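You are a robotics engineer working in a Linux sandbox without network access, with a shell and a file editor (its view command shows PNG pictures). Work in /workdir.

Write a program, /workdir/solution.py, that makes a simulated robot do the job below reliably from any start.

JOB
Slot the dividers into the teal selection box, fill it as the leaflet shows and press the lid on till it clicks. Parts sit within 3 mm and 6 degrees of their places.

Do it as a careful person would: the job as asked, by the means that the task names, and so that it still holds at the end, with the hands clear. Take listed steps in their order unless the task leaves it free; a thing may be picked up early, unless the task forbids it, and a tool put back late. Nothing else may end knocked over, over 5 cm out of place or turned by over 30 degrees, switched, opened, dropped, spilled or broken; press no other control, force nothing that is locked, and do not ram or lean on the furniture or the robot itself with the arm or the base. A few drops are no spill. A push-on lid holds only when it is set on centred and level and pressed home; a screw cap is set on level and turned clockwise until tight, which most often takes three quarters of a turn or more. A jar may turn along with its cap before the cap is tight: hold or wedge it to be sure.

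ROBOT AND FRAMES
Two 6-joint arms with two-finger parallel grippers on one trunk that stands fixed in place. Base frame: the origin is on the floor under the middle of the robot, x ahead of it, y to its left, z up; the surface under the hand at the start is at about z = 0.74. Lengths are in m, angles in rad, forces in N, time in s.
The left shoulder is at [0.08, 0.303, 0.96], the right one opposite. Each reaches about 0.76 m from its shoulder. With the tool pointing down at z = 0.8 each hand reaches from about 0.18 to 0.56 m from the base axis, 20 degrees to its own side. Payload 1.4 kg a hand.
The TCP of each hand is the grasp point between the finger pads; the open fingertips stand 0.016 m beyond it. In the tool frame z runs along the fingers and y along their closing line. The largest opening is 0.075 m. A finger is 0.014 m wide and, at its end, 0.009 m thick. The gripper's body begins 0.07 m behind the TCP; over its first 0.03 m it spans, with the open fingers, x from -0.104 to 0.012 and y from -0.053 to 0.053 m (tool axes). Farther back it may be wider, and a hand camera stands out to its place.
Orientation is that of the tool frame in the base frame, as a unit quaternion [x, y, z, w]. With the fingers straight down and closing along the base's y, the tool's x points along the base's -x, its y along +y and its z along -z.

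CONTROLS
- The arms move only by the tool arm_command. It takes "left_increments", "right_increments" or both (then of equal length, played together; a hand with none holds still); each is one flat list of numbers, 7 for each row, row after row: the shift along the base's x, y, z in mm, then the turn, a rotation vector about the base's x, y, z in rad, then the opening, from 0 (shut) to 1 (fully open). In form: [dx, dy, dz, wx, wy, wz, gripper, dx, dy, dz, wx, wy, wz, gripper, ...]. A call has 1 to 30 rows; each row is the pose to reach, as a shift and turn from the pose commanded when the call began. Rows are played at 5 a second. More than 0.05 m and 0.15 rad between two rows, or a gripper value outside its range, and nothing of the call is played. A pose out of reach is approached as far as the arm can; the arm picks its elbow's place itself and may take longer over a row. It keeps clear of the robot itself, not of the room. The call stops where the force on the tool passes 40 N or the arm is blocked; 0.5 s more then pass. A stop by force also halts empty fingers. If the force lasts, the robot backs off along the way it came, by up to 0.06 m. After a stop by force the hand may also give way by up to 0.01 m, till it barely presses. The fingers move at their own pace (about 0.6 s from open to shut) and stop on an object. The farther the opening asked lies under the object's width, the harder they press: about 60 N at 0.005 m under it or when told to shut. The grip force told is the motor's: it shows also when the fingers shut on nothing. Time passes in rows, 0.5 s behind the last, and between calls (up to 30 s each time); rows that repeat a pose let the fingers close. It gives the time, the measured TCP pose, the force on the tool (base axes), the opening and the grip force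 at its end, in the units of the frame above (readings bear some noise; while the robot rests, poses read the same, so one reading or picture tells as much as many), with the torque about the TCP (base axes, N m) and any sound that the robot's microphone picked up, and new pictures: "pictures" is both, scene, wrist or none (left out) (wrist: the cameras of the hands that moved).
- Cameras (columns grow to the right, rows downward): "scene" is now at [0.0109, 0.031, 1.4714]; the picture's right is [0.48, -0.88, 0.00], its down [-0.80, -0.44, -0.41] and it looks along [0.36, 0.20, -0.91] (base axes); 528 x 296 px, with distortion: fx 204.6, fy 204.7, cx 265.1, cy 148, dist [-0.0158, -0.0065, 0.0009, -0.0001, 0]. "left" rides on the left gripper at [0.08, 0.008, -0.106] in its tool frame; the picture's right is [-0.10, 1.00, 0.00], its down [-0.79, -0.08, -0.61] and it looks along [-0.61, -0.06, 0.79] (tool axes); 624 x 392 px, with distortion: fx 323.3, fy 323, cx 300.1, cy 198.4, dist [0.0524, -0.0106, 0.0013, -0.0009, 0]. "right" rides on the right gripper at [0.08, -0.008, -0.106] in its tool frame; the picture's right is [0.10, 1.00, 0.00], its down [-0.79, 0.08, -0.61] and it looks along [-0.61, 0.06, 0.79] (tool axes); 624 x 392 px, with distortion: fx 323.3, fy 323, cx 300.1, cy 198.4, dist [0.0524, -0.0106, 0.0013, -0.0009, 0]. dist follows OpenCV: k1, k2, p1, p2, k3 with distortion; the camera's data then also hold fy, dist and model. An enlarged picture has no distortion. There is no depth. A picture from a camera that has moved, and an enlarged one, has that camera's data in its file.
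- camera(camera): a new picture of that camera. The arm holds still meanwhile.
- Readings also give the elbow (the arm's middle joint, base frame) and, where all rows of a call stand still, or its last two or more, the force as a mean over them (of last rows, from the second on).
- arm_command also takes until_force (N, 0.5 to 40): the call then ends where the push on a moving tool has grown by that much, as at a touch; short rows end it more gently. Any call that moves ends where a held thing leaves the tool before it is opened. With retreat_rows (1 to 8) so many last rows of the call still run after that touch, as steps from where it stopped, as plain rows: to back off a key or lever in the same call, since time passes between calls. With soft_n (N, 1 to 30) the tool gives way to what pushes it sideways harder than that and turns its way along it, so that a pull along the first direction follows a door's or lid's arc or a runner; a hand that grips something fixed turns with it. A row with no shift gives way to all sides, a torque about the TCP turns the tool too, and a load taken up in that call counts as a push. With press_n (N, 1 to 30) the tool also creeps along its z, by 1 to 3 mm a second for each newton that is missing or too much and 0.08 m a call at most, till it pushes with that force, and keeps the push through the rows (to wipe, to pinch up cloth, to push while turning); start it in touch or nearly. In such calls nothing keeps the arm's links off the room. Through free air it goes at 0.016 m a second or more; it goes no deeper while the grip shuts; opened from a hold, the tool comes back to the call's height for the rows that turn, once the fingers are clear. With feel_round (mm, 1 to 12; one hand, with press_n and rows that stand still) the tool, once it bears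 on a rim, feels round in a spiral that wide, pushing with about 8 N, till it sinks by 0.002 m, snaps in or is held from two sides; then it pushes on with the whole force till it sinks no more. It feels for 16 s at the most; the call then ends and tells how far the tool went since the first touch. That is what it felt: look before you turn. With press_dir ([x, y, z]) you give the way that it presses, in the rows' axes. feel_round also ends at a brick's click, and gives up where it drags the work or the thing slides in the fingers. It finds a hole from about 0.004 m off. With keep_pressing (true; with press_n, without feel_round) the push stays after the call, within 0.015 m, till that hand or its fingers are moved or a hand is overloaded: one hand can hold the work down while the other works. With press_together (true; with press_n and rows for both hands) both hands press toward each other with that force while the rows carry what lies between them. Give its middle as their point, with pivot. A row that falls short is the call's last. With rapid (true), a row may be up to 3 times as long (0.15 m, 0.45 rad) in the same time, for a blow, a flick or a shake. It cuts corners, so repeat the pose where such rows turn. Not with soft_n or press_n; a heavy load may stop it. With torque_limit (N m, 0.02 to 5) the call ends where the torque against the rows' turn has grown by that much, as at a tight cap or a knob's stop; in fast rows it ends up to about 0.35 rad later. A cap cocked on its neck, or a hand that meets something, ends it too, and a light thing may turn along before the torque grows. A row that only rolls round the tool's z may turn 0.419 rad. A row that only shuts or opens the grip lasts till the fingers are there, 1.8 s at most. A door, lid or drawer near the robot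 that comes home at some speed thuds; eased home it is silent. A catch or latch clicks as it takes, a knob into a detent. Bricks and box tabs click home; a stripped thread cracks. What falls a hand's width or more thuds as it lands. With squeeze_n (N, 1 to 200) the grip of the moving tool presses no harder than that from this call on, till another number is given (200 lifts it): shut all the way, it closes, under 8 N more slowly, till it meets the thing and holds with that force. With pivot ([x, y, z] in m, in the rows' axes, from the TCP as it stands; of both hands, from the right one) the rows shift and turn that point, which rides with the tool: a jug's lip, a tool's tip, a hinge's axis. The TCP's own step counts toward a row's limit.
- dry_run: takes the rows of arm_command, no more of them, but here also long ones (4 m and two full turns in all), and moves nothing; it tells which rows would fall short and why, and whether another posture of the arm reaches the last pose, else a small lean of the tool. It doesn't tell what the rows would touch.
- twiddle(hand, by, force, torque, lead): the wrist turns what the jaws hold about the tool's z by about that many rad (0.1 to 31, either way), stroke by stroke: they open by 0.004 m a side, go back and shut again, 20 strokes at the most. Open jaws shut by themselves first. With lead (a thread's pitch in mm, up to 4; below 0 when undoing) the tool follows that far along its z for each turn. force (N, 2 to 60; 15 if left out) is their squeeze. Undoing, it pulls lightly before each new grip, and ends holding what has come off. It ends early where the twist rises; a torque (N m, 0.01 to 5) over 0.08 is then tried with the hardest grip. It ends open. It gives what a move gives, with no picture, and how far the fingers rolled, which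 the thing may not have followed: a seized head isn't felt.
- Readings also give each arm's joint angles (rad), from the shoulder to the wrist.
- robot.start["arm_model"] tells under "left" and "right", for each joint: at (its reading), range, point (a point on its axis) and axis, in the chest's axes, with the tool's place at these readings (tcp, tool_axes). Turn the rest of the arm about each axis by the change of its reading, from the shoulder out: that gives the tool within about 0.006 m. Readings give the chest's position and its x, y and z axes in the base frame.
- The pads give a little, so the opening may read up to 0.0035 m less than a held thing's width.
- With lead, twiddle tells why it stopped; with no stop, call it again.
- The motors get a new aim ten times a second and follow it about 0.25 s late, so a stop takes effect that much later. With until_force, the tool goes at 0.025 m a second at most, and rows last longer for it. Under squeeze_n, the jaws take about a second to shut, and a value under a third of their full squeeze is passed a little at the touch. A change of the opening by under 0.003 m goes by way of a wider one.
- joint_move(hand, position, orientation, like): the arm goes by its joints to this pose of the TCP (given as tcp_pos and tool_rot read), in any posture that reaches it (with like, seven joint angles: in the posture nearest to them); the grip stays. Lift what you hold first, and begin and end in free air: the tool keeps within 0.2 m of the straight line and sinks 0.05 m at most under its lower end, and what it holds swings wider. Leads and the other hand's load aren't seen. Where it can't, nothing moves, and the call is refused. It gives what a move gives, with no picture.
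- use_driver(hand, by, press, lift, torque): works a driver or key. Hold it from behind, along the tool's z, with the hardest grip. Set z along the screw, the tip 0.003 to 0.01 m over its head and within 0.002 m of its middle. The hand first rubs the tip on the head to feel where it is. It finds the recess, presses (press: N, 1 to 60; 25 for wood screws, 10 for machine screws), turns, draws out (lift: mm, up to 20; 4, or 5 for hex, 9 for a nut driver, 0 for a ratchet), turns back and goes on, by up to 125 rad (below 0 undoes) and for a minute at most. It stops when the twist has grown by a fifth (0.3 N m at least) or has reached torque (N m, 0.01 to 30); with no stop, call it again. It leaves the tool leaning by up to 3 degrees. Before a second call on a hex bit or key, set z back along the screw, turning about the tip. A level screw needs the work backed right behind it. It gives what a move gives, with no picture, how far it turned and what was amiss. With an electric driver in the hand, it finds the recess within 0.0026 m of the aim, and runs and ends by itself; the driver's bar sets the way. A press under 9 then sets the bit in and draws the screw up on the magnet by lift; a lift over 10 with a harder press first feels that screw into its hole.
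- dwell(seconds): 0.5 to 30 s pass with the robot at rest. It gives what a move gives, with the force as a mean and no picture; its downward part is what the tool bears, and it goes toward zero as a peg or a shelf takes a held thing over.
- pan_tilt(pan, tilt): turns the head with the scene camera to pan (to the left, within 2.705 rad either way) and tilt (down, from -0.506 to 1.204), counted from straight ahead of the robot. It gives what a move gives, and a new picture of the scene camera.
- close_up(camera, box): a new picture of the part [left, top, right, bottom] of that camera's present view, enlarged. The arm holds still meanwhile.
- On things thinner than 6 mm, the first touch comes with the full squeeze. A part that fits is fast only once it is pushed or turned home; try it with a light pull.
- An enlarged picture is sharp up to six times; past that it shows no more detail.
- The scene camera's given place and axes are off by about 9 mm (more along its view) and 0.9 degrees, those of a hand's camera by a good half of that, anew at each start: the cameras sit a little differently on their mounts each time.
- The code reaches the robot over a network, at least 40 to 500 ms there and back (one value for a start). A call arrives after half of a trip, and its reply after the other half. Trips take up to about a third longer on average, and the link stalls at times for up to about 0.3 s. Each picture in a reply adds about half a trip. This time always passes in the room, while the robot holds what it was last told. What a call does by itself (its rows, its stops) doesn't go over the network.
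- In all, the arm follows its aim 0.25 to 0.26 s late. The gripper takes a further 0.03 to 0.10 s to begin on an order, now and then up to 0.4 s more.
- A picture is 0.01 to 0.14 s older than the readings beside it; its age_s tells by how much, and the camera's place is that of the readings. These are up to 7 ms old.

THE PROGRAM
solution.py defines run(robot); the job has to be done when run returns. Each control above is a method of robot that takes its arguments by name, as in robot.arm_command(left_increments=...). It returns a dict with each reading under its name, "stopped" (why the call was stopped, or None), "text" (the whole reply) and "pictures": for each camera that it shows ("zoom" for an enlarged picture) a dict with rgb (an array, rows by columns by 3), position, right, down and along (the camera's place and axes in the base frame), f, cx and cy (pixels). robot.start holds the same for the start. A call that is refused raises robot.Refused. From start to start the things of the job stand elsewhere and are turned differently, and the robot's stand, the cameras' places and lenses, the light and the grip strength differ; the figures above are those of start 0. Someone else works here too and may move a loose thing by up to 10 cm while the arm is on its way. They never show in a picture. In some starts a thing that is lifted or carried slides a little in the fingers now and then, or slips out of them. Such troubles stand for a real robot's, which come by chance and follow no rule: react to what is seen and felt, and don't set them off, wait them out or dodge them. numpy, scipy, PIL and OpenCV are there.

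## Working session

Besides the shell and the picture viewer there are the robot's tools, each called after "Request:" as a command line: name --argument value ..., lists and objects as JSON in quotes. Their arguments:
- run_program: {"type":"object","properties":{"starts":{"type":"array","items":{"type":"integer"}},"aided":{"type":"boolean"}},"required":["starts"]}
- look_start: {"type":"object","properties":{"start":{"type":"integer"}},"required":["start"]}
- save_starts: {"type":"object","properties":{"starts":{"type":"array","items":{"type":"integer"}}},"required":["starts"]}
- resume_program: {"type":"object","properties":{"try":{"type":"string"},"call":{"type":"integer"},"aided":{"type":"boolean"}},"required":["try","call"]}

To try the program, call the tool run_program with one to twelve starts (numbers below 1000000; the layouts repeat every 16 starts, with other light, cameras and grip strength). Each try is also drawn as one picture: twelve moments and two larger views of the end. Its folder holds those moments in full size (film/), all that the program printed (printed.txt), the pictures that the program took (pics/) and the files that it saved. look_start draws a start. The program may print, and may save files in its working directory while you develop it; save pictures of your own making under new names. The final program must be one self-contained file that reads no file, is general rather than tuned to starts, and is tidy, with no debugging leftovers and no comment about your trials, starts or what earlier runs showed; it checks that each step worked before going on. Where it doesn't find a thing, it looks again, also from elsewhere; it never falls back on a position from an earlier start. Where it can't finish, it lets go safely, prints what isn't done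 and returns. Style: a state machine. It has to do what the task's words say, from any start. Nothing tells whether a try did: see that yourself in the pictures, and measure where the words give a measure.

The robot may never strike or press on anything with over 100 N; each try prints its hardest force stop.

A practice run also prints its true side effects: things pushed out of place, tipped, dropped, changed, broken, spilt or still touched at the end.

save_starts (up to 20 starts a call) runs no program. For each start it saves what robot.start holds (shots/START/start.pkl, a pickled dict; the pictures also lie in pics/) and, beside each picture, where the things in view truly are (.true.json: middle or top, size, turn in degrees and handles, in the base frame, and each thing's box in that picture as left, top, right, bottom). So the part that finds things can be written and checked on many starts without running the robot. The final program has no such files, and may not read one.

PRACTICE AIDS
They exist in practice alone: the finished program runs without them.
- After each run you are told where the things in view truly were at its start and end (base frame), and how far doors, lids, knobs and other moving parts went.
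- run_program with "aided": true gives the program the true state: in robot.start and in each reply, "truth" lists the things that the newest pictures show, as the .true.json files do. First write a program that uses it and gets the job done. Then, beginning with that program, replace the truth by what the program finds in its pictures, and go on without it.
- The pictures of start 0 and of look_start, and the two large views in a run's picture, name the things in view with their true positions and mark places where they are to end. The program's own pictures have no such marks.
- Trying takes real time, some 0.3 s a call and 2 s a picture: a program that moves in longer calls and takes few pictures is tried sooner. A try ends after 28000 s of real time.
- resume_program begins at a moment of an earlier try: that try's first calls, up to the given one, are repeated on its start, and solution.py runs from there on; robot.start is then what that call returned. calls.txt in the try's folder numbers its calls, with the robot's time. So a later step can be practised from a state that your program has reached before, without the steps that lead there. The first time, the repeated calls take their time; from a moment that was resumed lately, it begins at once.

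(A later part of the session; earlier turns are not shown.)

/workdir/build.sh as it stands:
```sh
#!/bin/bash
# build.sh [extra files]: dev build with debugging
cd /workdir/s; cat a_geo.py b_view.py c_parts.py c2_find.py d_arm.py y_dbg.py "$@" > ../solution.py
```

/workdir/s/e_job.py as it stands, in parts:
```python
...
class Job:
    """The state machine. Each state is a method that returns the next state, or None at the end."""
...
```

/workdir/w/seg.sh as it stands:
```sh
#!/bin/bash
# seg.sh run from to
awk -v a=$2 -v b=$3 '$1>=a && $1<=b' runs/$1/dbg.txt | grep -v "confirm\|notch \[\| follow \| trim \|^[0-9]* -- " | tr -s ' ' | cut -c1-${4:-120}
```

Request:
run_program --starts '[224,225,226,227,228,229,230,231,232,233,234,235]'

```text
start 224: the program ran to its end; ended at 447 s after 282 calls; force stops 0; side effects: none; picture: runs/046_start224/film.png
truly, at the start (base frame, m): 
truly, at the end (base frame, m): 
Not done: 1 x raspberry brownie, 4 x toffee brownie, 4 x pistachio blondie, 1 x lid

start 225: the program ran to its end; ended at 790 s after 452 calls; force stops 0; side effects: none; picture: runs/046_start225/film.png
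truly, at the start (base frame, m): cream divider middle [0.285, -0.28, 0.759], turned -89.0 degrees; cream divider middle [0.318, -0.279, 0.759], turned -89.0 degrees; cream divider middle [0.351, -0.279, 0.759], turned -89.0 degrees; cream divider middle [0.384, -0.278, 0.759], turned -89.0 degrees; raspberry brownie middle [0.369, 0.183, 0.759], turned -102.0 degrees; toffee brownie middle [0.407, 0.32, 0.759], turned -109.0 degrees; toffee brownie middle [0.474, 0.29, 0.759], turned -138.0 degrees; toffee brownie middle [0.553, 0.28, 0.759], turned -107.0 degrees; toffee brownie middle [0.535, 0.212, 0.759], turned -102.0 degrees; pistachio blondie middle [0.388, 0.252, 0.759], turned -109.0 degrees; pistachio blondie middle [0.461, 0.232, 0.759], turned -104.0 degrees; pistachio blondie middle [0.443, 0.163, 0.759], turned -107.0 degrees; pistachio blondie middle [0.516, 0.143, 0.759], turned -102.0 degrees; clear lid middle [0.52, -0.245, 0.756], turned -165.0 degrees; pink tip cover middle [0.346, 0.51, 0.761], turned -90.0 degrees; white screw ring middle [0.346, 0.57, 0.753], turned -90.0 degrees
truly, at the end (base frame, m): cream divider middle [0.364, -0.015, 0.761], turned -90.0 degrees; cream divider middle [0.416, -0.015, 0.761], turned -90.0 degrees; cream divider middle [0.39, -0.041, 0.761], turned 0.0 degrees; cream divider middle [0.39, 0.011, 0.761], turned 0.0 degrees; raspberry brownie middle [0.388, -0.016, 0.765], turned -90.0 degrees; toffee brownie middle [0.337, -0.014, 0.765], turned -90.0 degrees; toffee brownie middle [0.389, -0.067, 0.765], turned 180.0 degrees; toffee brownie middle [0.39, 0.038, 0.765], turned -90.0 degrees; toffee brownie middle [0.442, -0.016, 0.765], turned -90.0 degrees; pistachio blondie middle [0.338, 0.038,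 0.765], turned -90.0 degrees; pistachio blondie middle [0.442, 0.037, 0.765], turned -90.0 degrees; pistachio blondie middle [0.337, -0.069, 0.765], turned -90.0 degrees; pistachio blondie middle [0.442, -0.068, 0.765], turned -90.0 degrees; clear lid middle [0.39, -0.015, 0.793], turned 180.0 degrees; pink tip cover middle [0.346, 0.51, 0.761], turned -90.0 degrees; orange tip cover middle [0.409, 0.51, 0.761], turned -90.0 degrees
The box is filled and its lid is on.

start 226: the program ran to its end; ended at 56 s after 32 calls; force stops 0; side effects: none; picture: runs/046_start226/film.png
truly, at the start (base frame, m): cream divider middle [0.233, -0.203, 0.759], turned -77.0 degrees; cream divider middle [0.266, -0.195, 0.759], turned -77.0 degrees; cream divider middle [0.298, -0.188, 0.759], turned -77.0 degrees; cream divider middle [0.33, -0.18, 0.759], turned -77.0 degrees; raspberry brownie middle [0.301, 0.283, 0.759], turned 165.0 degrees; toffee brownie middle [0.344, 0.434, 0.759], turned -114.0 degrees; toffee brownie middle [0.415, 0.408, 0.759], turned -109.0 degrees; toffee brownie middle [0.487, 0.381, 0.759], turned -112.0 degrees; toffee brownie middle [0.462, 0.315, 0.759], turned -107.0 degrees; pistachio blondie middle [0.307, 0.356, 0.759], turned -74.0 degrees; pistachio blondie middle [0.396, 0.353, 0.759], turned 171.0 degrees; pistachio blondie middle [0.366, 0.274, 0.759], turned -112.0 degrees; pistachio blondie middle [0.438, 0.248, 0.759], turned -107.0 degrees; clear lid middle [0.463, -0.215, 0.756], turned 5.0 degrees; teal selection box middle [0.34, 0.035, 0.765], turned -90.0 degrees; brownie tray middle [0.391, 0.341, 0.745], turned -110.0 degrees
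truly, at the end (base frame, m): cream divider middle [0.233, -0.203, 0.759], turned -77.0 degrees; cream divider middle [0.266, -0.195, 0.759], turned -77.0 degrees; cream divider middle [0.298, -0.188, 0.759], turned -77.0 degrees; cream divider middle [0.33, -0.18, 0.759], turned -77.0 degrees; raspberry brownie middle [0.301, 0.283, 0.759], turned 165.0 degrees; toffee brownie middle [0.344, 0.434, 0.759], turned -114.0 degrees; toffee brownie middle [0.415, 0.408, 0.759], turned -109.0 degrees; toffee brownie middle [0.487, 0.381, 0.759], turned -112.0 degrees; toffee brownie middle [0.462, 0.315, 0.759], turned -107.0 degrees; pistachio blondie middle [0.307, 0.356, 0.759], turned -74.0 degrees; pistachio blondie middle [0.396, 0.353, 0.759], turned 171.0 degrees; pistachio blondie middle [0.366, 0.274, 0.759], turned -112.0 degrees; pistachio blondie middle [0.438, 0.248, 0.759], turned -107.0 degrees; clear lid middle [0.463, -0.215, 0.756], turned 5.0 degrees; pink tip cover middle [0.296, 0.56, 0.761], turned -90.0 degrees; orange tip cover middle [0.359, 0.56, 0.761], turned -90.0 degrees
Not done: 2 x notch-up divider, 2 x notch-down divider, 1 x raspberry brownie, 4 x toffee brownie, 4 x pistachio blondie, 1 x lid

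start 227: the program ran to its end; ended at 944 s after 594 calls; force stops 0; side effects: none; picture: runs/046_start227/film.png
truly, at the start (base frame, m): 
truly, at the end (base frame, m): cream divider middle [0.314, -0.014, 0.761], turned -90.0 degrees; cream divider middle [0.367, -0.014, 0.761], turned -90.0 degrees; cream divider middle [0.34, -0.041, 0.761], turned 0.0 degrees; cream divider middle [0.34, 0.012, 0.761], turned 0.0 degrees; raspberry brownie middle [0.34, -0.015, 0.765], turned 90.0 degrees; toffee brownie middle [0.339, -0.066, 0.765], turned -90.0 degrees; toffee brownie middle [0.288, -0.015, 0.765], turned 180.0 degrees; toffee brownie middle [0.392, -0.016, 0.765], turned -90.0 degrees; toffee brownie middle [0.341, 0.037, 0.765], turned -1.0 degrees; pistachio blondie middle [0.392, -0.068, 0.765], turned -90.0 degrees; pistachio blondie middle [0.289, -0.067, 0.765], turned -90.0 degrees; pistachio blondie middle [0.393, 0.038, 0.765], turned 180.0 degrees; pistachio blondie middle [0.288, 0.038, 0.765], turned 0.0 degrees; clear lid middle [0.341, -0.014, 0.793], turned -90.0 degrees; pink tip cover middle [0.296, 0.51, 0.761], turned -90.0 degrees; orange tip cover middle [0.359, 0.51, 0.761], turned -90.0 degrees
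The box is filled and its lid is on.

start 228: the program ran to its end; ended at 912 s after 501 calls; force stops 0; side effects: none; picture: runs/046_start228/film.png
truly, at the start (base frame, m): cream divider middle [0.302, -0.12, 0.759], turned -96.0 degrees; cream divider middle [0.334, -0.124, 0.759], turned -96.0 degrees; cream divider middle [0.367, -0.127, 0.759], turned -96.0 degrees; cream divider middle [0.4, -0.13, 0.759], turned -96.0 degrees; raspberry brownie middle [0.385, 0.324, 0.759], turned 85.0 degrees; toffee brownie middle [0.34, 0.46, 0.759], turned 152.0 degrees; toffee brownie middle [0.421, 0.482, 0.759], turned -84.0 degrees; toffee brownie middle [0.507, 0.471, 0.759], turned -86.0 degrees; toffee brownie middle [0.515, 0.4, 0.759], turned -81.0 degrees; pistachio blondie middle [0.363, 0.385, 0.759], turned -88.0 degrees; pistachio blondie middle [0.442, 0.419, 0.759], turned -22.0 degrees; pistachio blondie middle [0.446, 0.322, 0.759], turned -86.0 degrees; pistachio blondie middle [0.522, 0.33, 0.759], turned -81.0 degrees; clear lid middle [0.551, -0.167, 0.756], turned -96.0 degrees; pink tip cover middle [0.346, 0.61, 0.761], turned -90.0 degrees; white screw ring middle [0.346, 0.67, 0.753], turned -90.0 degrees
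truly, at the end (base frame, m): cream divider middle [0.417, 0.085, 0.761], turned -90.0 degrees; cream divider middle [0.364, 0.085, 0.761], turned -90.0 degrees; cream divider middle [0.391, 0.112, 0.761], turned 180.0 degrees; cream divider middle [0.391, 0.059, 0.761], turned 180.0 degrees; raspberry brownie middle [0.391, 0.085, 0.765], turned 90.0 degrees; toffee brownie middle [0.338, 0.085, 0.765], turned -180.0 degrees; toffee brownie middle [0.443, 0.085, 0.765], turned -90.0 degrees; toffee brownie middle [0.391, 0.138, 0.765], turned -90.0 degrees; toffee brownie middle [0.391, 0.034, 0.765], turned -90.0 degrees; pistachio blondie middle [0.338, 0.032, 0.765], turned -90.0 degrees; pistachio blondie middle [0.338, 0.136, 0.765], turned 0.0 degrees; pistachio blondie middle [0.443, 0.033, 0.765], turned -90.0 degrees; pistachio blondie middle [0.443, 0.137, 0.765], turned -90.0 degrees; clear lid middle [0.391, 0.085, 0.793], turned 0.0 degrees; pink tip cover middle [0.346, 0.61, 0.761], turned -90.0 degrees; brownie tray middle [0.439, 0.393, 0.745], turned -84.0 degrees
The box is filled and its lid is on.

start 229: the program ran to its end; ended at 715 s after 508 calls; force stops 0; side effects: none; picture: runs/046_start229/film.png
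truly, at the start (base frame, m): cream divider middle [0.289, -0.148, 0.759], turned -91.0 degrees; cream divider middle [0.322, -0.149, 0.759], turned -91.0 degrees; cream divider middle [0.355, -0.149, 0.759], turned -91.0 degrees; cream divider middle [0.388, -0.15, 0.759], turned -91.0 degrees; raspberry brownie middle [0.339, 0.28, 0.759], turned -81.0 degrees; toffee brownie middle [0.324, 0.422, 0.759], turned -88.0 degrees; toffee brownie middle [0.399, 0.43, 0.759], turned -83.0 degrees; toffee brownie middle [0.475, 0.438, 0.759], turned -86.0 degrees; toffee brownie middle [0.482, 0.367, 0.759], turned -81.0 degrees; pistachio blondie middle [0.345, 0.351, 0.759], turned 169.0 degrees; pistachio blondie middle [0.407, 0.359, 0.759], turned -83.0 degrees; pistachio blondie middle [0.414, 0.288, 0.759], turned -86.0 degrees; pistachio blondie middle [0.49, 0.296, 0.759], turned -81.0 degrees; clear lid middle [0.537, -0.149, 0.756], turned -159.0 degrees; brownie tray middle [0.407, 0.359, 0.745], turned -84.0 degrees; divider rack middle [0.338, -0.149, 0.748], turned -91.0 degrees
truly, at the end (base frame, m): cream divider middle [0.416, 0.084, 0.761], turned -90.0 degrees; cream divider middle [0.363, 0.085, 0.761], turned -90.0 degrees; cream divider middle [0.39, 0.058, 0.761], turned 180.0 degrees; cream divider middle [0.39, 0.111, 0.761], turned 179.0 degrees; raspberry brownie middle [0.391, 0.085, 0.765], turned -91.0 degrees; toffee brownie middle [0.443, 0.086, 0.765], turned -91.0 degrees; toffee brownie middle [0.337, 0.087, 0.765], turned -91.0 degrees; toffee brownie middle [0.389, 0.136, 0.765], turned -90.0 degrees; toffee brownie middle [0.388, 0.033, 0.765], turned -91.0 degrees; pistachio blondie middle [0.337, 0.137, 0.765], turned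 180.0 degrees; pistachio blondie middle [0.443, 0.138, 0.765], turned -90.0 degrees; pistachio blondie middle [0.443, 0.033, 0.765], turned -90.0 degrees; pistachio blondie middle [0.337, 0.033, 0.765], turned -90.0 degrees; clear lid middle [0.39, 0.085, 0.793], turned -91.0 degrees; pink tip cover middle [0.346, 0.61, 0.761], turned -90.0 degrees; brownie tray middle [0.407, 0.359, 0.745], turned -84.0 degrees
The box is filled and its lid is on.

start 230: the program ran to its end; ended at 758 s after 534 calls; force stops 0; side effects: none; picture: runs/046_start230/film.png
truly, at the start (base frame, m): cream divider middle [0.309, -0.319, 0.759], turned -85.0 degrees; cream divider middle [0.341, -0.316, 0.759], turned -85.0 degrees; cream divider middle [0.374, -0.313, 0.759], turned -85.0 degrees; cream divider middle [0.407, -0.31, 0.759], turned -85.0 degrees; raspberry brownie middle [0.374, 0.093, 0.759], turned -65.0 degrees; toffee brownie middle [0.32, 0.225, 0.759], turned -72.0 degrees; toffee brownie middle [0.391, 0.254, 0.759], turned -67.0 degrees; toffee brownie middle [0.461, 0.282, 0.759], turned -70.0 degrees; toffee brownie middle [0.507, 0.221, 0.759], turned 102.0 degrees; pistachio blondie middle [0.347, 0.159, 0.759], turned -72.0 degrees; pistachio blondie middle [0.418, 0.188, 0.759], turned -67.0 degrees; pistachio blondie middle [0.444, 0.122, 0.759], turned -70.0 degrees; pistachio blondie middle [0.515, 0.151, 0.759], turned -65.0 degrees; clear lid middle [0.525, -0.36, 0.756], turned -90.0 degrees; pink tip cover middle [0.346, 0.41, 0.761], turned -90.0 degrees; white screw ring middle [0.346, 0.47, 0.753], turned -90.0 degrees
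truly, at the end (base frame, m): cream divider middle [0.364, -0.116, 0.761], turned -90.0 degrees; cream divider middle [0.417, -0.116, 0.761], turned -90.0 degrees; cream divider middle [0.391, -0.142, 0.761], turned 0.0 degrees; cream divider middle [0.39, -0.09, 0.761], turned 0.0 degrees; raspberry brownie middle [0.391, -0.116, 0.765], turned -90.0 degrees; toffee brownie middle [0.338, -0.116, 0.765], turned -90.0 degrees; toffee brownie middle [0.443, -0.117, 0.765], turned -90.0 degrees; toffee brownie middle [0.391, -0.062, 0.765], turned -90.0 degrees; toffee brownie middle [0.391, -0.17, 0.765], turned 90.0 degrees; pistachio blondie middle [0.444, -0.168, 0.765], turned -90.0 degrees; pistachio blondie middle [0.338, -0.064, 0.765], turned -90.0 degrees; pistachio blondie middle [0.338, -0.169, 0.765], turned -90.0 degrees; pistachio blondie middle [0.443, -0.064, 0.765], turned -90.0 degrees; clear lid middle [0.39, -0.116, 0.793], turned -90.0 degrees; pink tip cover middle [0.346, 0.41, 0.761], turned -90.0 degrees; white screw ring middle [0.346, 0.47, 0.753], turned -90.0 degrees
The box is filled and its lid is on.

start 231: the program ran to its end; ended at 881 s after 506 calls; force stops 0; side effects: none; picture: runs/046_start231/film.png
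truly, at the start (base frame, m): 
truly, at the end (base frame, m): cream divider middle [0.313, -0.114, 0.761], turned -90.0 degrees; cream divider middle [0.366, -0.115, 0.761], turned -90.0 degrees; cream divider middle [0.339, -0.141, 0.761], turned 180.0 degrees; cream divider middle [0.34, -0.088, 0.761], turned 180.0 degrees; raspberry brownie middle [0.339, -0.115, 0.765], turned -90.0 degrees; toffee brownie middle [0.339, -0.167, 0.765], turned -90.0 degrees; toffee brownie middle [0.339, -0.061, 0.765], turned -90.0 degrees; toffee brownie middle [0.288, -0.115, 0.765], turned -90.0 degrees; toffee brownie middle [0.391, -0.114, 0.765], turned -90.0 degrees; pistachio blondie middle [0.287, -0.167, 0.765], turned -90.0 degrees; pistachio blondie middle [0.288, -0.061, 0.765], turned -180.0 degrees; pistachio blondie middle [0.392, -0.167, 0.765], turned -90.0 degrees; pistachio blondie middle [0.392, -0.062, 0.765], turned -90.0 degrees; clear lid middle [0.339, -0.114, 0.793], turned -91.0 degrees; pink tip cover middle [0.296, 0.41, 0.761], turned -90.0 degrees; orange tip cover middle [0.359, 0.41, 0.761], turned -90.0 degrees
The box is filled and its lid is on.

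start 232: the program ran to its end; ended at 742 s after 511 calls; force stops 0; side effects: none; picture: runs/046_start232/film.png
truly, at the start (base frame, m): cream divider middle [0.209, -0.256, 0.759], turned -89.0 degrees; cream divider middle [0.242, -0.255, 0.759], turned -89.0 degrees; cream divider middle [0.275, -0.255, 0.759], turned -89.0 degrees; cream divider middle [0.308, -0.254, 0.759], turned -89.0 degrees; raspberry brownie middle [0.325, 0.152, 0.759], turned -92.0 degrees; toffee brownie middle [0.349, 0.277, 0.759], turned 94.0 degrees; toffee brownie middle [0.413, 0.287, 0.759], turned -94.0 degrees; toffee brownie middle [0.504, 0.29, 0.759], turned 147.0 degrees; toffee brownie middle [0.483, 0.21, 0.759], turned -92.0 degrees; pistachio blondie middle [0.308, 0.219, 0.759], turned 3.0 degrees; pistachio blondie middle [0.407, 0.216, 0.759], turned -94.0 degrees; pistachio blondie middle [0.409, 0.131, 0.759], turned 13.0 degrees; pistachio blondie middle [0.477, 0.139, 0.759], turned -92.0 degrees; clear lid middle [0.461, -0.258, 0.756], turned -86.0 degrees; teal selection box middle [0.29, -0.015, 0.765], turned -90.0 degrees; brownie tray middle [0.407, 0.216, 0.745], turned -95.0 degrees
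truly, at the end (base frame, m): cream divider middle [0.263, -0.015, 0.761], turned -90.0 degrees; cream divider middle [0.316, -0.015, 0.761], turned -90.0 degrees; cream divider middle [0.29, 0.012, 0.761], turned 0.0 degrees; cream divider middle [0.289, -0.041, 0.761], turned 0.0 degrees; raspberry brownie middle [0.29, -0.014, 0.765], turned -90.0 degrees; toffee brownie middle [0.341, -0.015, 0.765], turned 90.0 degrees; toffee brownie middle [0.236, -0.015, 0.765], turned -90.0 degrees; toffee brownie middle [0.289, 0.039, 0.765], turned 90.0 degrees; toffee brownie middle [0.29, -0.066, 0.765], turned -90.0 degrees; pistachio blondie middle [0.342, -0.066, 0.765], turned 1.0 degrees; pistachio blondie middle [0.237, 0.038, 0.765], turned -89.0 degrees; pistachio blondie middle [0.343, 0.037, 0.765], turned 0.0 degrees; pistachio blondie middle [0.238, -0.067, 0.765], turned -90.0 degrees; clear lid middle [0.29, -0.014, 0.793], turned -90.0 degrees; orange tip cover middle [0.309, 0.51, 0.761], turned -90.0 degrees; green tip cover middle [0.372, 0.51, 0.761], turned -90.0 degrees
The box is filled and its lid is on.

start 233: the program ran to its end; ended at 822 s after 528 calls; force stops 0; side effects: none; picture: runs/046_start233/film.png
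truly, at the start (base frame, m): 
truly, at the end (base frame, m): cream divider middle [0.416, -0.014, 0.761], turned -90.0 degrees; cream divider middle [0.363, -0.014, 0.761], turned -90.0 degrees; cream divider middle [0.389, 0.012, 0.761], turned -180.0 degrees; cream divider middle [0.389, -0.04, 0.761], turned -180.0 degrees; raspberry brownie middle [0.389, -0.015, 0.765], turned -90.0 degrees; toffee brownie middle [0.337, -0.015, 0.765], turned -90.0 degrees; toffee brownie middle [0.442, -0.015, 0.765], turned -90.0 degrees; toffee brownie middle [0.389, 0.039, 0.765], turned -180.0 degrees; toffee brownie middle [0.39, -0.066, 0.765], turned -90.0 degrees; pistachio blondie middle [0.337, 0.039, 0.765], turned -90.0 degrees; pistachio blondie middle [0.442, 0.038, 0.765], turned -90.0 degrees; pistachio blondie middle [0.338, -0.065, 0.765], turned 180.0 degrees; pistachio blondie middle [0.442, -0.066, 0.765], turned -90.0 degrees; clear lid middle [0.389, -0.014, 0.793], turned -90.0 degrees; pink tip cover middle [0.346, 0.51, 0.761], turned -90.0 degrees; orange tip cover middle [0.409, 0.51, 0.761], turned -90.0 degrees
The box is filled and its lid is on.

start 234: the program ran to its end; ended at 791 s after 538 calls; force stops 0; side effects: none; picture: runs/046_start234/film.png
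truly, at the start (base frame, m): cream divider middle [0.29, -0.237, 0.759], turned -94.0 degrees; cream divider middle [0.323, -0.239, 0.759], turned -94.0 degrees; cream divider middle [0.356, -0.241, 0.759], turned -94.0 degrees; cream divider middle [0.389, -0.244, 0.759], turned -94.0 degrees; raspberry brownie middle [0.391, 0.245, 0.759], turned -73.0 degrees; toffee brownie middle [0.322, 0.392, 0.759], turned -74.0 degrees; toffee brownie middle [0.394, 0.418, 0.759], turned -69.0 degrees; toffee brownie middle [0.483, 0.446, 0.759], turned 51.0 degrees; toffee brownie middle [0.497, 0.372, 0.759], turned -58.0 degrees; pistachio blondie middle [0.346, 0.325, 0.759], turned -74.0 degrees; pistachio blondie middle [0.418, 0.351, 0.759], turned -69.0 degrees; pistachio blondie middle [0.442, 0.284, 0.759], turned -72.0 degrees; pistachio blondie middle [0.513, 0.309, 0.759], turned -67.0 degrees; clear lid middle [0.515, -0.195, 0.756], turned -89.0 degrees; teal selection box middle [0.39, 0.035, 0.765], turned -90.0 degrees; brownie tray middle [0.418, 0.351, 0.745], turned -70.0 degrees
truly, at the end (base frame, m): cream divider middle [0.363, 0.036, 0.761], turned -90.0 degrees; cream divider middle [0.415, 0.036, 0.761], turned -90.0 degrees; cream divider middle [0.389, 0.062, 0.761], turned -180.0 degrees; cream divider middle [0.389, 0.01, 0.761], turned 180.0 degrees; raspberry brownie middle [0.388, 0.036, 0.765], turned -90.0 degrees; toffee brownie middle [0.39, -0.015, 0.765], turned -89.0 degrees; toffee brownie middle [0.441, 0.036, 0.765], turned -90.0 degrees; toffee brownie middle [0.389, 0.09, 0.765], turned 0.0 degrees; toffee brownie middle [0.336, 0.036, 0.765], turned 1.0 degrees; pistachio blondie middle [0.337, -0.017, 0.765], turned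 -90.0 degrees; pistachio blondie middle [0.336, 0.089, 0.765], turned -90.0 degrees; pistachio blondie middle [0.441, -0.017, 0.765], turned -90.0 degrees; pistachio blondie middle [0.441, 0.088, 0.765], turned -90.0 degrees; clear lid middle [0.389, 0.036, 0.793], turned -90.0 degrees; pink tip cover middle [0.346, 0.56, 0.761], turned -90.0 degrees; orange tip cover middle [0.409, 0.56, 0.761], turned -90.0 degrees
The box is filled and its lid is on.

start 235: the program ran to its end; ended at 882 s after 609 calls; force stops 0; side effects: none; picture: runs/046_start235/film.png
truly, at the start (base frame, m): cream divider middle [0.293, -0.303, 0.759], turned -77.0 degrees; cream divider middle [0.325, -0.296, 0.759], turned -77.0 degrees; cream divider middle [0.358, -0.288, 0.759], turned -77.0 degrees; cream divider middle [0.39, -0.281, 0.759], turned -77.0 degrees; raspberry brownie middle [0.39, 0.164, 0.759], turned -85.0 degrees; toffee brownie middle [0.386, 0.306, 0.759], turned -92.0 degrees; toffee brownie middle [0.449, 0.298, 0.759], turned -20.0 degrees; toffee brownie middle [0.537, 0.324, 0.759], turned -151.0 degrees; toffee brownie middle [0.522, 0.237, 0.759], turned 169.0 degrees; pistachio blondie middle [0.388, 0.235, 0.759], turned -92.0 degrees; pistachio blondie middle [0.464, 0.237, 0.759], turned -87.0 degrees; pistachio blondie middle [0.475, 0.159, 0.759], turned -92.0 degrees; pistachio blondie middle [0.542, 0.169, 0.759], turned -85.0 degrees; clear lid middle [0.518, -0.321, 0.756], turned -89.0 degrees; pink tip cover middle [0.346, 0.46, 0.761], turned -90.0 degrees; white screw ring middle [0.346, 0.52, 0.753], turned -90.0 degrees
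truly, at the end (base frame, m): cream divider middle [0.363, -0.066, 0.761], turned -90.0 degrees; cream divider middle [0.416, -0.066, 0.761], turned -90.0 degrees; cream divider middle [0.389, -0.093, 0.761], turned 0.0 degrees; cream divider middle [0.389, -0.04, 0.761], turned 0.0 degrees; raspberry brownie middle [0.389, -0.066, 0.765], turned -89.0 degrees; toffee brownie middle [0.442, -0.067, 0.765], turned -90.0 degrees; toffee brownie middle [0.39, -0.119, 0.765], turned -90.0 degrees; toffee brownie middle [0.337, -0.066, 0.765], turned -90.0 degrees; toffee brownie middle [0.389, -0.012, 0.765], turned -180.0 degrees; pistachio blondie middle [0.336, -0.119, 0.765], turned -90.0 degrees; pistachio blondie middle [0.442, -0.015, 0.765], turned -90.0 degrees; pistachio blondie middle [0.442, -0.118, 0.765], turned -90.0 degrees; pistachio blondie middle [0.337, -0.015, 0.765], turned -90.0 degrees; clear lid middle [0.389, -0.066, 0.793], turned -90.0 degrees; pink tip cover middle [0.346, 0.46, 0.761], turned -90.0 degrees; orange tip cover middle [0.409, 0.46, 0.761], turned -90.0 degrees
The box is filled and its lid is on.
```

View /workdir/runs/046_start224/film.png

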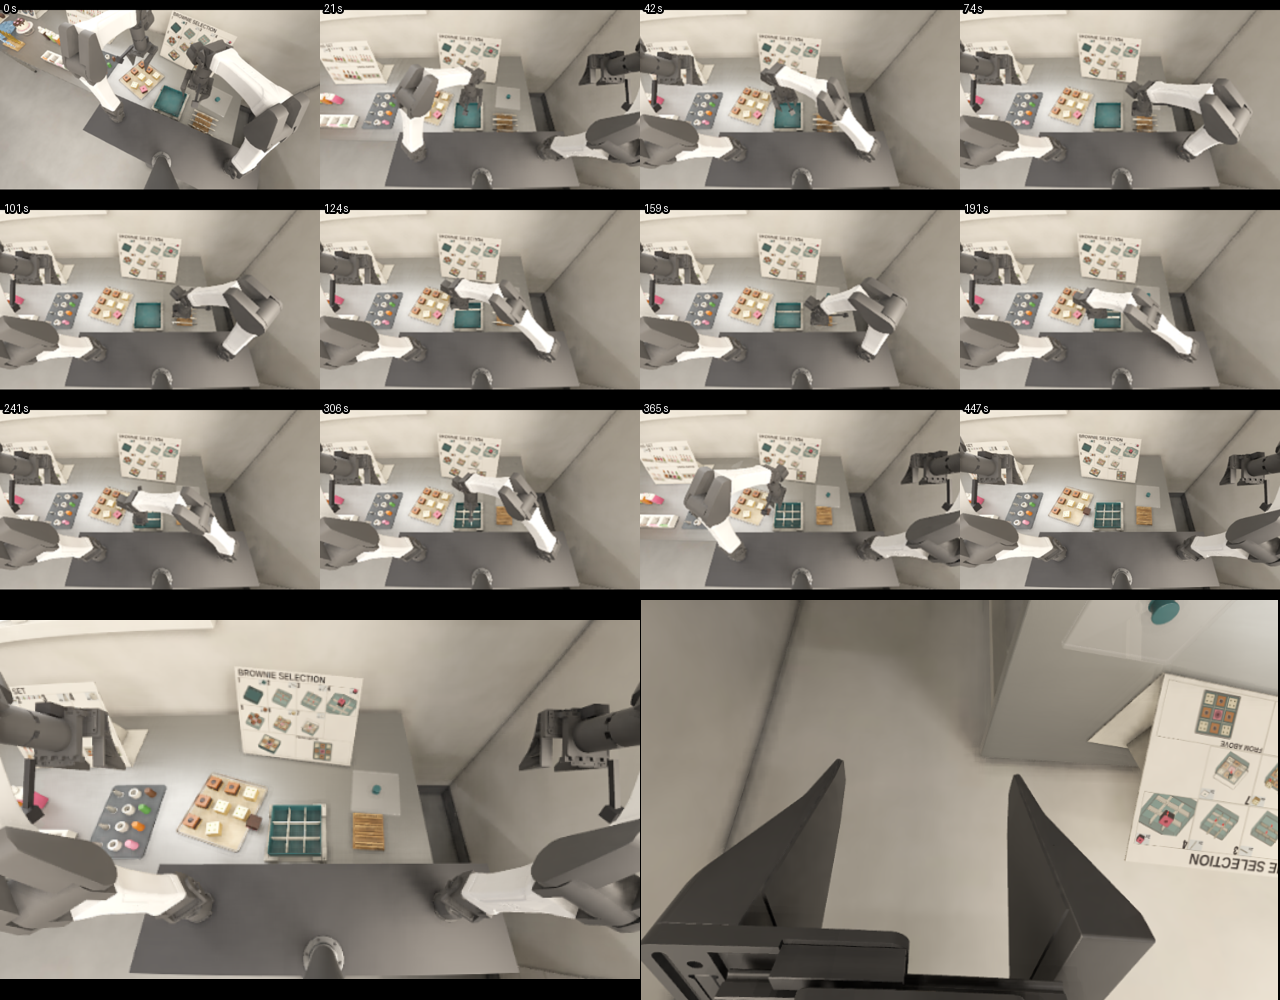

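```bash
cd /workdir; ls runs/046_start224 runs/046_start226; ls runs/046_start226/pics | head -50; cat runs/046_start226/calls.txt | tr '\n' ';'; echo; tail -130 runs/046_start224/calls.txt | awk '{print $1,$4}' | tr '\n' ';'
```

```text
runs/046_start224:
calls.txt
film
film.png
pics
printed.txt
solution.py

runs/046_start226:
calls.txt
film
film.png
pics
printed.txt
solution.py
000_left.json
000_left.png
000_right.json
000_right.png
000_scene.json
000_scene.png
006_scene.json
006_scene.png
007_zoom.json
007_zoom.png
010_left.json
010_left.png
012_left.json
012_left.png
015_left.json
015_left.png
017_left.json
017_left.png
020_left.json
020_left.png
022_left.json
022_left.png
025_left.json
025_left.png
027_left.json
027_left.png
030_left.json
030_left.png
032_left.json
032_left.png
035_left.json
035_left.png
037_left.json
037_left.png
1 0.8 s joint_move;2 3.7 s arm_command;3 4.6 s joint_move;4 8.1 s arm_command;5 9.5 s pan_tilt;6 9.9 s close_up;7 14.6 s arm_command;8 14.7 s camera;9 17.9 s arm_command;10 18.1 s camera;11 20.7 s arm_command;12 20.9 s camera;13 24.1 s arm_command;14 24.3 s camera;15 26.9 s arm_command;16 27.1 s camera;17 29.3 s arm_command;18 29.5 s camera;19 34.2 s arm_command;20 34.4 s camera;21 37.7 s arm_command;22 37.8 s camera;23 40.4 s arm_command;24 40.7 s camera;25 44.1 s arm_command;26 44.3 s camera;27 46.9 s arm_command;28 47.1 s camera;29 49.4 s arm_command;30 49.6 s camera;31 51.3 s arm_command;32 56.2 s arm_command;
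153 arm_command;154 arm_command;155 arm_command;156 camera;157 arm_command;158 arm_command;159 camera;160 arm_command;161 camera;162 arm_command;163 arm_command;164 joint_move;165 arm_command;166 camera;167 arm_command;168 camera;169 arm_command;170 camera;171 arm_command;172 arm_command;173 camera;174 arm_command;175 arm_command;176 arm_command;177 arm_command;178 arm_command;179 camera;180 close_up;181 arm_command;182 arm_command;183 camera;184 arm_command;185 arm_command;186 arm_command;187 arm_command;188 arm_command;189 arm_command;190 camera;191 arm_command;192 arm_command;193 arm_command;194 camera;195 arm_command;196 arm_command;197 arm_command;198 camera;199 arm_command;200 camera;201 arm_command;202 camera;203 arm_command;204 camera;205 arm_command;206 arm_command;207 joint_move;208 arm_command;209 camera;210 arm_command;211 arm_command;212 arm_command;213 camera;214 arm_command;215 camera;216 arm_command;217 arm_command;218 camera;219 arm_command;220 arm_command;221 arm_command;222 camera;223 arm_command;224 camera;225 arm_command;226 joint_move;227 arm_command;228 arm_command;229 arm_command;230 close_up;231 close_up;232 close_up;233 close_up;234 close_up;235 close_up;236 close_up;237 close_up;238 close_up;239 close_up;240 close_up;241 close_up;242 close_up;243 close_up;244 close_up;245 close_up;246 close_up;247 close_up;248 close_up;249 close_up;250 close_up;251 close_up;252 close_up;253 close_up;254 arm_command;255 camera;256 arm_command;257 camera;258 arm_command;259 camera;260 arm_command;261 arm_command;262 camera;263 arm_command;264 camera;265 arm_command;266 camera;267 arm_command;268 arm_command;269 camera;270 arm_command;271 camera;272 arm_command;273 camera;274 arm_command;275 arm_command;276 camera;277 arm_command;278 camera;279 arm_command;280 camera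;281 arm_command;282 arm_command;
```

```bash
cd /workdir; ls runs/046_start224/pics | grep png | tail -60 | tr '\n' ' '; sed -n '212,230p' runs/046_start224/calls.txt | tr '\n' ';'; cat w/hv.py; cat w/mont.py
```

```text
178_right.png 180_right.png 184_right.png 188_right.png 190_right.png 195_right.png 198_right.png 200_right.png 203_right.png 210_right.png 211_zoom.png 214_right.png 222_right.png 226_right.png 230_right.png 232_right.png 234_right.png 237_right.png 242_right.png 246_left.png 249_left.png 252_left.png 256_left.png 258_left.png 265_zoom.png 266_zoom.png 267_zoom.png 268_zoom.png 269_zoom.png 270_zoom.png 271_zoom.png 272_zoom.png 273_zoom.png 274_zoom.png 275_zoom.png 276_zoom.png 277_zoom.png 278_zoom.png 279_zoom.png 280_zoom.png 281_zoom.png 282_zoom.png 283_zoom.png 284_zoom.png 285_zoom.png 286_zoom.png 287_zoom.png 288_zoom.png 290_left.png 293_left.png 295_left.png 298_right.png 300_right.png 303_right.png 306_left.png 308_left.png 310_left.png 314_right.png 316_right.png 318_right.png 212 341.6 s arm_command;213 341.8 s camera;214 345.4 s arm_command;215 345.6 s camera;216 348.1 s arm_command;217 349.4 s arm_command;218 349.6 s camera;219 351.1 s arm_command;220 352.4 s arm_command;221 353.7 s arm_command;222 353.9 s camera;223 356.7 s arm_command;224 356.9 s camera;225 360.9 s arm_command;226 361.8 s joint_move;227 363.6 s arm_command;228 364.9 s arm_command;229 368.7 s arm_command;230 368.9 s close_up;import sys,pickle,json,glob; sys.path.insert(0,'/workdir')
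from solution import *
import solution
DBG['draw']=False
def pic(f):
    p=json.load(open(f[:-4]+'.json')); p['rgb']=cv2.imread(f)[...,::-1].copy(); return p
def load(p):
    class R:
        def dwell(s,**k): return pickle.load(open('/workdir/shots/0/start.pkl','rb'))
    return dbg_resume(R(),p)
def survey_views(run):
    j=load(sorted(glob.glob(f'/workdir/runs/{run}/state*.pkl'))[0]); V=[]
    for f in sorted(glob.glob(f'/workdir/runs/{run}/pics/*_zoom.png'))[1:7]:
        v=View(pic(f)); v.pose=j.scene_fix@v.pose; V.append(v)
    return j,V
import re,os
def hand_pics(run):
    """call number -> picture file, for the camera calls"""
    calls=[int(l.split()[0]) for l in open(f'/workdir/runs/{run}/calls.txt') if l.strip().endswith('camera')]
    files=sorted((f for f in glob.glob(f'/workdir/runs/{run}/pics/*.png') if re.search(r'_(left|right)\.png',f) and '/000_' not in f),key=lambda f:int(os.path.basename(f).split('_')[0]))
    return dict(zip(calls,files))
import cv2,sys,numpy as np
def mont(fs,out,cols=2,scale=1.0,label=True):
    ims=[cv2.imread(f) if isinstance(f,str) else f for f in fs]
    H=max(i.shape[0] for i in ims); W=max(i.shape[1] for i in ims)
    t=[]
    for f,i in zip(fs,ims):
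        c=np.zeros((H,W,3),np.uint8); c[:i.shape[0],:i.shape[1]]=i
        if label and isinstance(f,str): cv2.putText(c,f.split('/')[-1][:-4],(3,14),0,0.5,(0,0,255),1)
        t.append(c)
    while len(t)%cols: t.append(np.zeros((H,W,3),np.uint8))
    m=np.vstack([np.hstack(t[r:r+cols]) for r in range(0,len(t),cols)])
    if scale!=1: m=cv2.resize(m,None,fx=scale,fy=scale,interpolation=cv2.INTER_CUBIC if scale>1 else cv2.INTER_AREA)
    cv2.imwrite(out,m)
if __name__=='__main__':
    mont(sys.argv[4:],sys.argv[1],int(sys.argv[2]),float(sys.argv[3]))
```

```bash
cd /workdir; P=runs/046_start224/pics; python3 w/mont.py /tmp/a.png 3 0.7 $P/249_left.png $P/252_left.png $P/256_left.png $P/258_left.png $P/266_zoom.png $P/267_zoom.png $P/290_left.png $P/293_left.png $P/295_left.png; P=runs/046_start226/pics; python3 w/mont.py /tmp/b.png 3 0.7 $P/007_zoom.png $P/010_left.png $P/012_left.png $P/015_left.png $P/017_left.png $P/020_left.png $P/022_left.png $P/000_left.png
```

```text
(no output)
```

View /tmp/a.png

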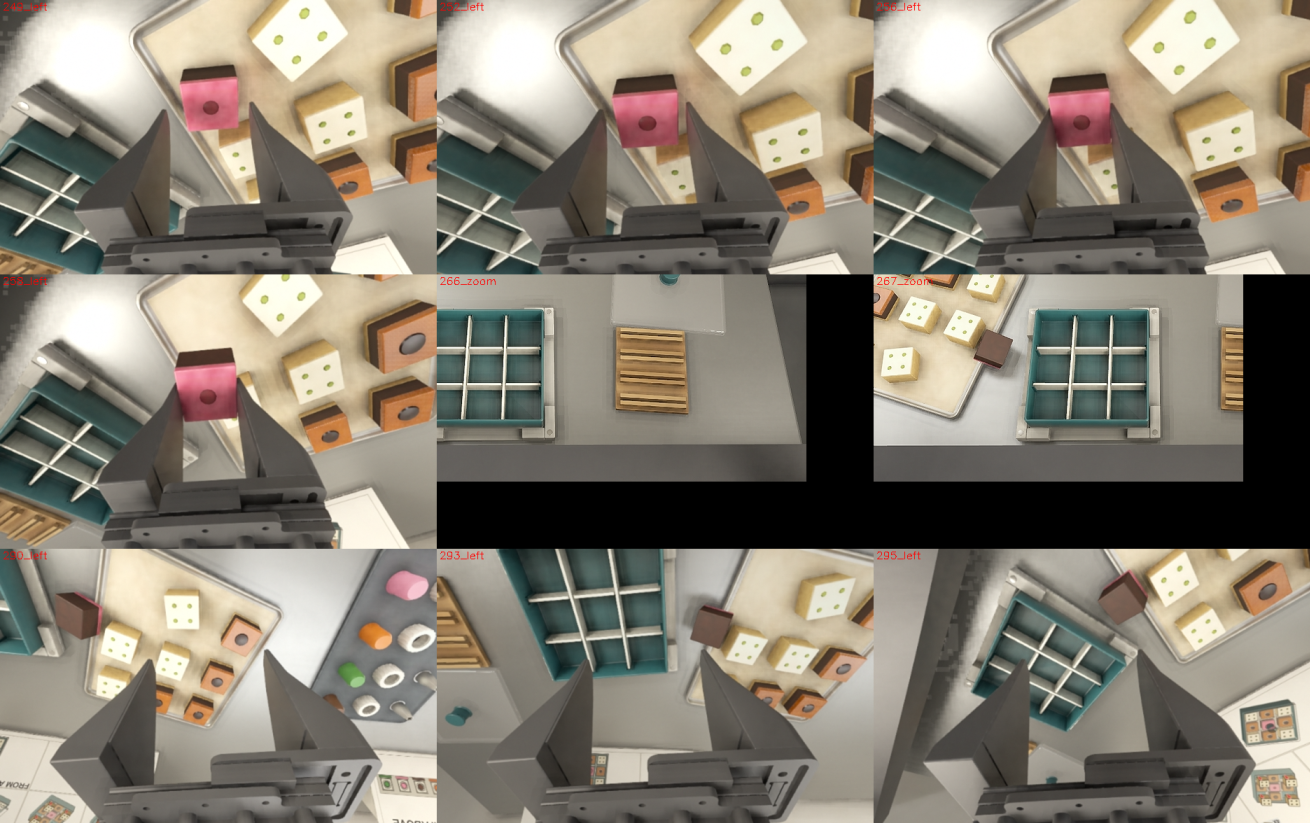

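View /tmp/b.png

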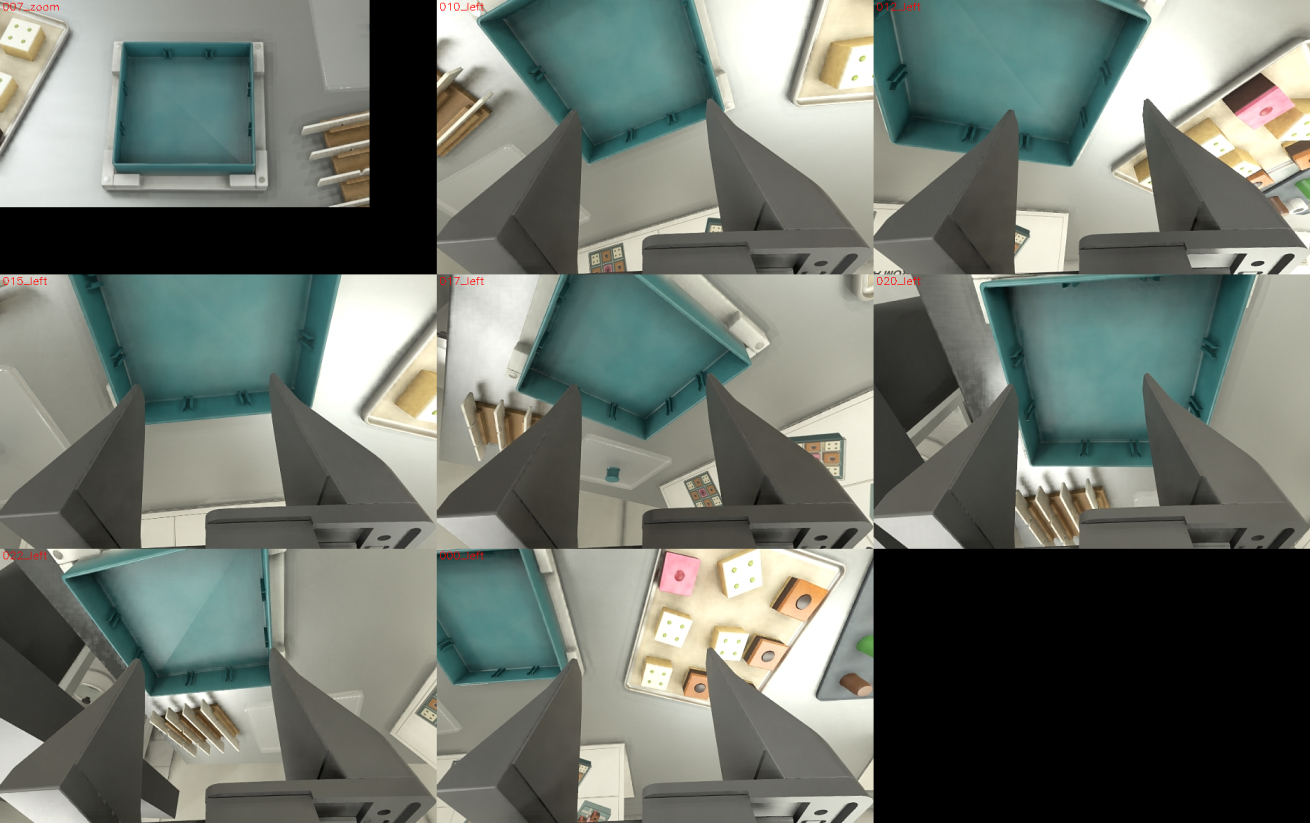

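```bash
cd /workdir; cat > s/x15.py <<'E'

def survey(self): return None
Job.survey = survey
E
./build.sh e_job.py x15.py; python3 -c "import solution"
```

```text
(no output)
```

Request:
run_program --starts '[226]'

```text
start 226: the program ran to its end; ended at 57 s after 31 calls; force stops 0; side effects: none; picture: runs/047_start226/film.png
truly, at the start (base frame, m): cream divider middle [0.233, -0.203, 0.759], turned -77.0 degrees; cream divider middle [0.266, -0.195, 0.759], turned -77.0 degrees; cream divider middle [0.298, -0.188, 0.759], turned -77.0 degrees; cream divider middle [0.33, -0.18, 0.759], turned -77.0 degrees; raspberry brownie middle [0.301, 0.283, 0.759], turned 165.0 degrees; toffee brownie middle [0.344, 0.434, 0.759], turned -114.0 degrees; toffee brownie middle [0.415, 0.408, 0.759], turned -109.0 degrees; toffee brownie middle [0.487, 0.381, 0.759], turned -112.0 degrees; toffee brownie middle [0.462, 0.315, 0.759], turned -107.0 degrees; pistachio blondie middle [0.307, 0.356, 0.759], turned -74.0 degrees; pistachio blondie middle [0.396, 0.353, 0.759], turned 171.0 degrees; pistachio blondie middle [0.366, 0.274, 0.759], turned -112.0 degrees; pistachio blondie middle [0.438, 0.248, 0.759], turned -107.0 degrees; clear lid middle [0.463, -0.215, 0.756], turned 5.0 degrees; teal selection box middle [0.34, 0.035, 0.765], turned -90.0 degrees; brownie tray middle [0.391, 0.341, 0.745], turned -110.0 degrees
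truly, at the end (base frame, m): cream divider middle [0.233, -0.203, 0.759], turned -77.0 degrees; cream divider middle [0.266, -0.195, 0.759], turned -77.0 degrees; cream divider middle [0.298, -0.188, 0.759], turned -77.0 degrees; cream divider middle [0.33, -0.18, 0.759], turned -77.0 degrees; raspberry brownie middle [0.301, 0.283, 0.759], turned 165.0 degrees; toffee brownie middle [0.344, 0.434, 0.759], turned -114.0 degrees; toffee brownie middle [0.415, 0.408, 0.759], turned -109.0 degrees; toffee brownie middle [0.487, 0.381, 0.759], turned -112.0 degrees; toffee brownie middle [0.462, 0.315, 0.759], turned -107.0 degrees; pistachio blondie middle [0.307, 0.356, 0.759], turned -74.0 degrees; pistachio blondie middle [0.396, 0.353, 0.759], turned 171.0 degrees; pistachio blondie middle [0.366, 0.274, 0.759], turned -112.0 degrees; pistachio blondie middle [0.438, 0.248, 0.759], turned -107.0 degrees; clear lid middle [0.463, -0.215, 0.756], turned 5.0 degrees; teal selection box middle [0.34, 0.035, 0.765], turned -90.0 degrees; divider rack middle [0.282, -0.191, 0.748], turned -77.0 degrees
```

```bash
cd /workdir; w/seg.sh 047_start226 0 40 150; ls runs/047_start226 | head -40 | tr '\n' ' '; grep -h "mount" runs/0[34]*/dbg.txt | awk '{print $NF}' | sort -n | head -30 | tr '\n' ' '
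```

```text
6 scene box [-6.7 -2.6 20.8 4.5 -6.5 -3.3] share 0.86
18 mount left [ 6.2 0.5 4.1 -3.7 2.8 6.5] share 0.53
18 cal left [ -7.2 -28.7 8.9 -70.2 -67.1 -22.3] share 0.92 s 2.3
18 cal left [-2.7 -5.3 3.2 2.3 -6.5 1. ] share 0.90 s 2.5
18 cal left [ 0.3 -0. -0.8 2.2 0.6 7.3] share 0.98 s 1.3
18 cal left [-2.7 6.2 1.8 8.7 -4.8 2.1] share 1.00 s 3.6
18 cal left [-0.1 -0.1 0.6 -4.3 5.9 1.7] share 0.79 s 1.2
18 cal left [ 2.9 3.4 -0.7 6.3 -6. 3.9] share 0.87 s 2.5
31 mount right [-0.8 0.5 0.4 -1.2 0. -3. ] share 1.00
31 cal right [-1.2 -0.9 -0.9 -2.3 -5.4 52.8] share 0.95 s 1.2
31 cal right [ 0.2 0.1 1.4 6.4 -1.3 1.1] share 0.90 s 0.7
31 cal right [ 0.6 0.4 0.3 -0.2 -2.4 -3.4] share 0.93 s 0.7
31 cal right [ 1.6 2.3 -0.2 -8.9 -4.7 -6. ] share 0.89 s 2.1
31 cal right [ 0. 0.2 -0.1 -0.8 -4.6 -2.3] share 0.97 s 0.9
31 cal right [ 0.6 -1.3 0.4 2.4 -1.6 -0.2] share 0.91 s 1.3
calls.txt dbg.txt film film.png fit006_001.jpg fit006_002.jpg fit006_003.jpg fit006_004.jpg fit006_005.jpg fit006_006.jpg fit006_007.jpg fit018_008.jpg fit018_009.jpg fit018_010.jpg fit018_011.jpg fit018_012.jpg fit018_013.jpg fit018_014.jpg fit031_015.jpg fit031_016.jpg fit031_017.jpg fit031_018.jpg fit031_019.jpg fit031_020.jpg fit031_021.jpg keep.pkl pics printed.txt solution.py 0.53 0.82 0.86 0.89 0.90 0.92 0.92 0.94 0.95 0.95 0.95 0.95 0.95 0.95 0.95 0.95 0.95 0.95 0.95 0.98 0.98 0.98 0.98 0.99 0.99 0.99 0.99 0.99 0.99 0.99 
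```

View /workdir/runs/047_start226/fit018_008.jpg

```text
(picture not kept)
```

```bash
cd /workdir; grep -H "mount" runs/0[34]*/dbg.txt | tr -s ' ' | awk '{print $NF, $0}' | sort -n | head -12 | cut -c1-150; grep -h "mount" runs/0[34]*/dbg.txt | tr -d '[]' | awk '{n++; for(i=4;i<=9;i++){s[i]+=$i; q[i]+=$i*$i; a=($i<0?-$i:$i); if(a>m[i])m[i]=a}} END{for(i=4;i<=9;i++) printf "%.1f±%.1f(max %.1f) ", s[i]/n, sqrt(q[i]/n-(s[i]/n)^2), m[i]; print n}'
```

```text
0.53 runs/047_start226/dbg.txt:18 mount left [ 6.2 0.5 4.1 -3.7 2.8 6.5] share 0.53
0.82 runs/044_start208/dbg.txt:18 mount left [ 3.9 -1. 5.7 1.7 -2.7 -0. ] share 0.82
0.86 runs/044_start208/dbg.txt:31 mount right [ 4.3 -2.2 -0.1 -1.4 -13.5 -2.6] share 0.86
0.89 runs/044_start211/dbg.txt:18 mount left [ 6.7 -2.8 4. 3.5 1.7 0.2] share 0.89
0.90 runs/032_start48/dbg.txt:18 mount left [-2.3 -5.7 0.5 1.4 -9.1 5.9] share 0.90
0.92 runs/033_start48/dbg.txt:18 mount left [-2.3 -5.7 0.5 1.4 -9.2 5.9] share 0.92
0.92 runs/034_start48/dbg.txt:18 mount left [-2.3 -5.7 0.5 1.5 -9.2 5.9] share 0.92
0.94 runs/032_start46/dbg.txt:18 mount left [-0.4 -4.4 0.6 2.1 -2.4 1.3] share 0.94
0.95 runs/030_start43/dbg.txt:31 mount right [ 5.2 5.4 -7. 2.6 -2.7 -1.5] share 0.95
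0.95 runs/030_start47/dbg.txt:31 mount right [-1.3 -4.6 0.9 2.3 -5.5 1.7] share 0.95
0.95 runs/032_start47/dbg.txt:31 mount right [-1.3 -4.6 0.9 2.2 -5.5 1.5] share 0.95
0.95 runs/033_start43/dbg.txt:31 mount right [ 5.2 5.4 -7. 2.6 -2.8 -1.6] share 0.95
0.7±3.7(max 10.2) -0.8±3.6(max 8.8) -1.4±5.0(max 16.5) 1.0±4.0(max 11.6) -5.0±3.6(max 13.8) 0.5±3.5(max 8.4) 164
```

Request:
save_starts --starts '[300,301,302,303,304,305,306,307,308,309,310,311,312,313,314,315,316,317,318,226]'

```text
shots/300: start.pkl, 
shots/301: start.pkl, 
shots/302: start.pkl, 
shots/303: start.pkl, 
shots/304: start.pkl, 
shots/305: start.pkl, pics/000_scene.true.json, pics/000_right.true.json, pics/000_left.true.json
shots/306: start.pkl, pics/000_scene.true.json, pics/000_right.true.json, pics/000_left.true.json
shots/307: start.pkl, 
shots/308: start.pkl, pics/000_scene.true.json, pics/000_right.true.json, pics/000_left.true.json
shots/309: start.pkl, pics/000_scene.true.json, pics/000_right.true.json, pics/000_left.true.json
shots/310: start.pkl, pics/000_scene.true.json, pics/000_right.true.json, pics/000_left.true.json
shots/311: start.pkl, 
shots/312: start.pkl, pics/000_scene.true.json, pics/000_right.true.json, pics/000_left.true.json
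shots/313: start.pkl, 
shots/314: start.pkl, pics/000_scene.true.json, pics/000_right.true.json, pics/000_left.true.json
shots/315: start.pkl, pics/000_scene.true.json, pics/000_right.true.json, pics/000_left.true.json
shots/316: start.pkl, 
shots/317: start.pkl, 
shots/318: start.pkl, 
shots/226: start.pkl, pics/000_scene.true.json, pics/000_right.true.json, pics/000_left.true.json
```

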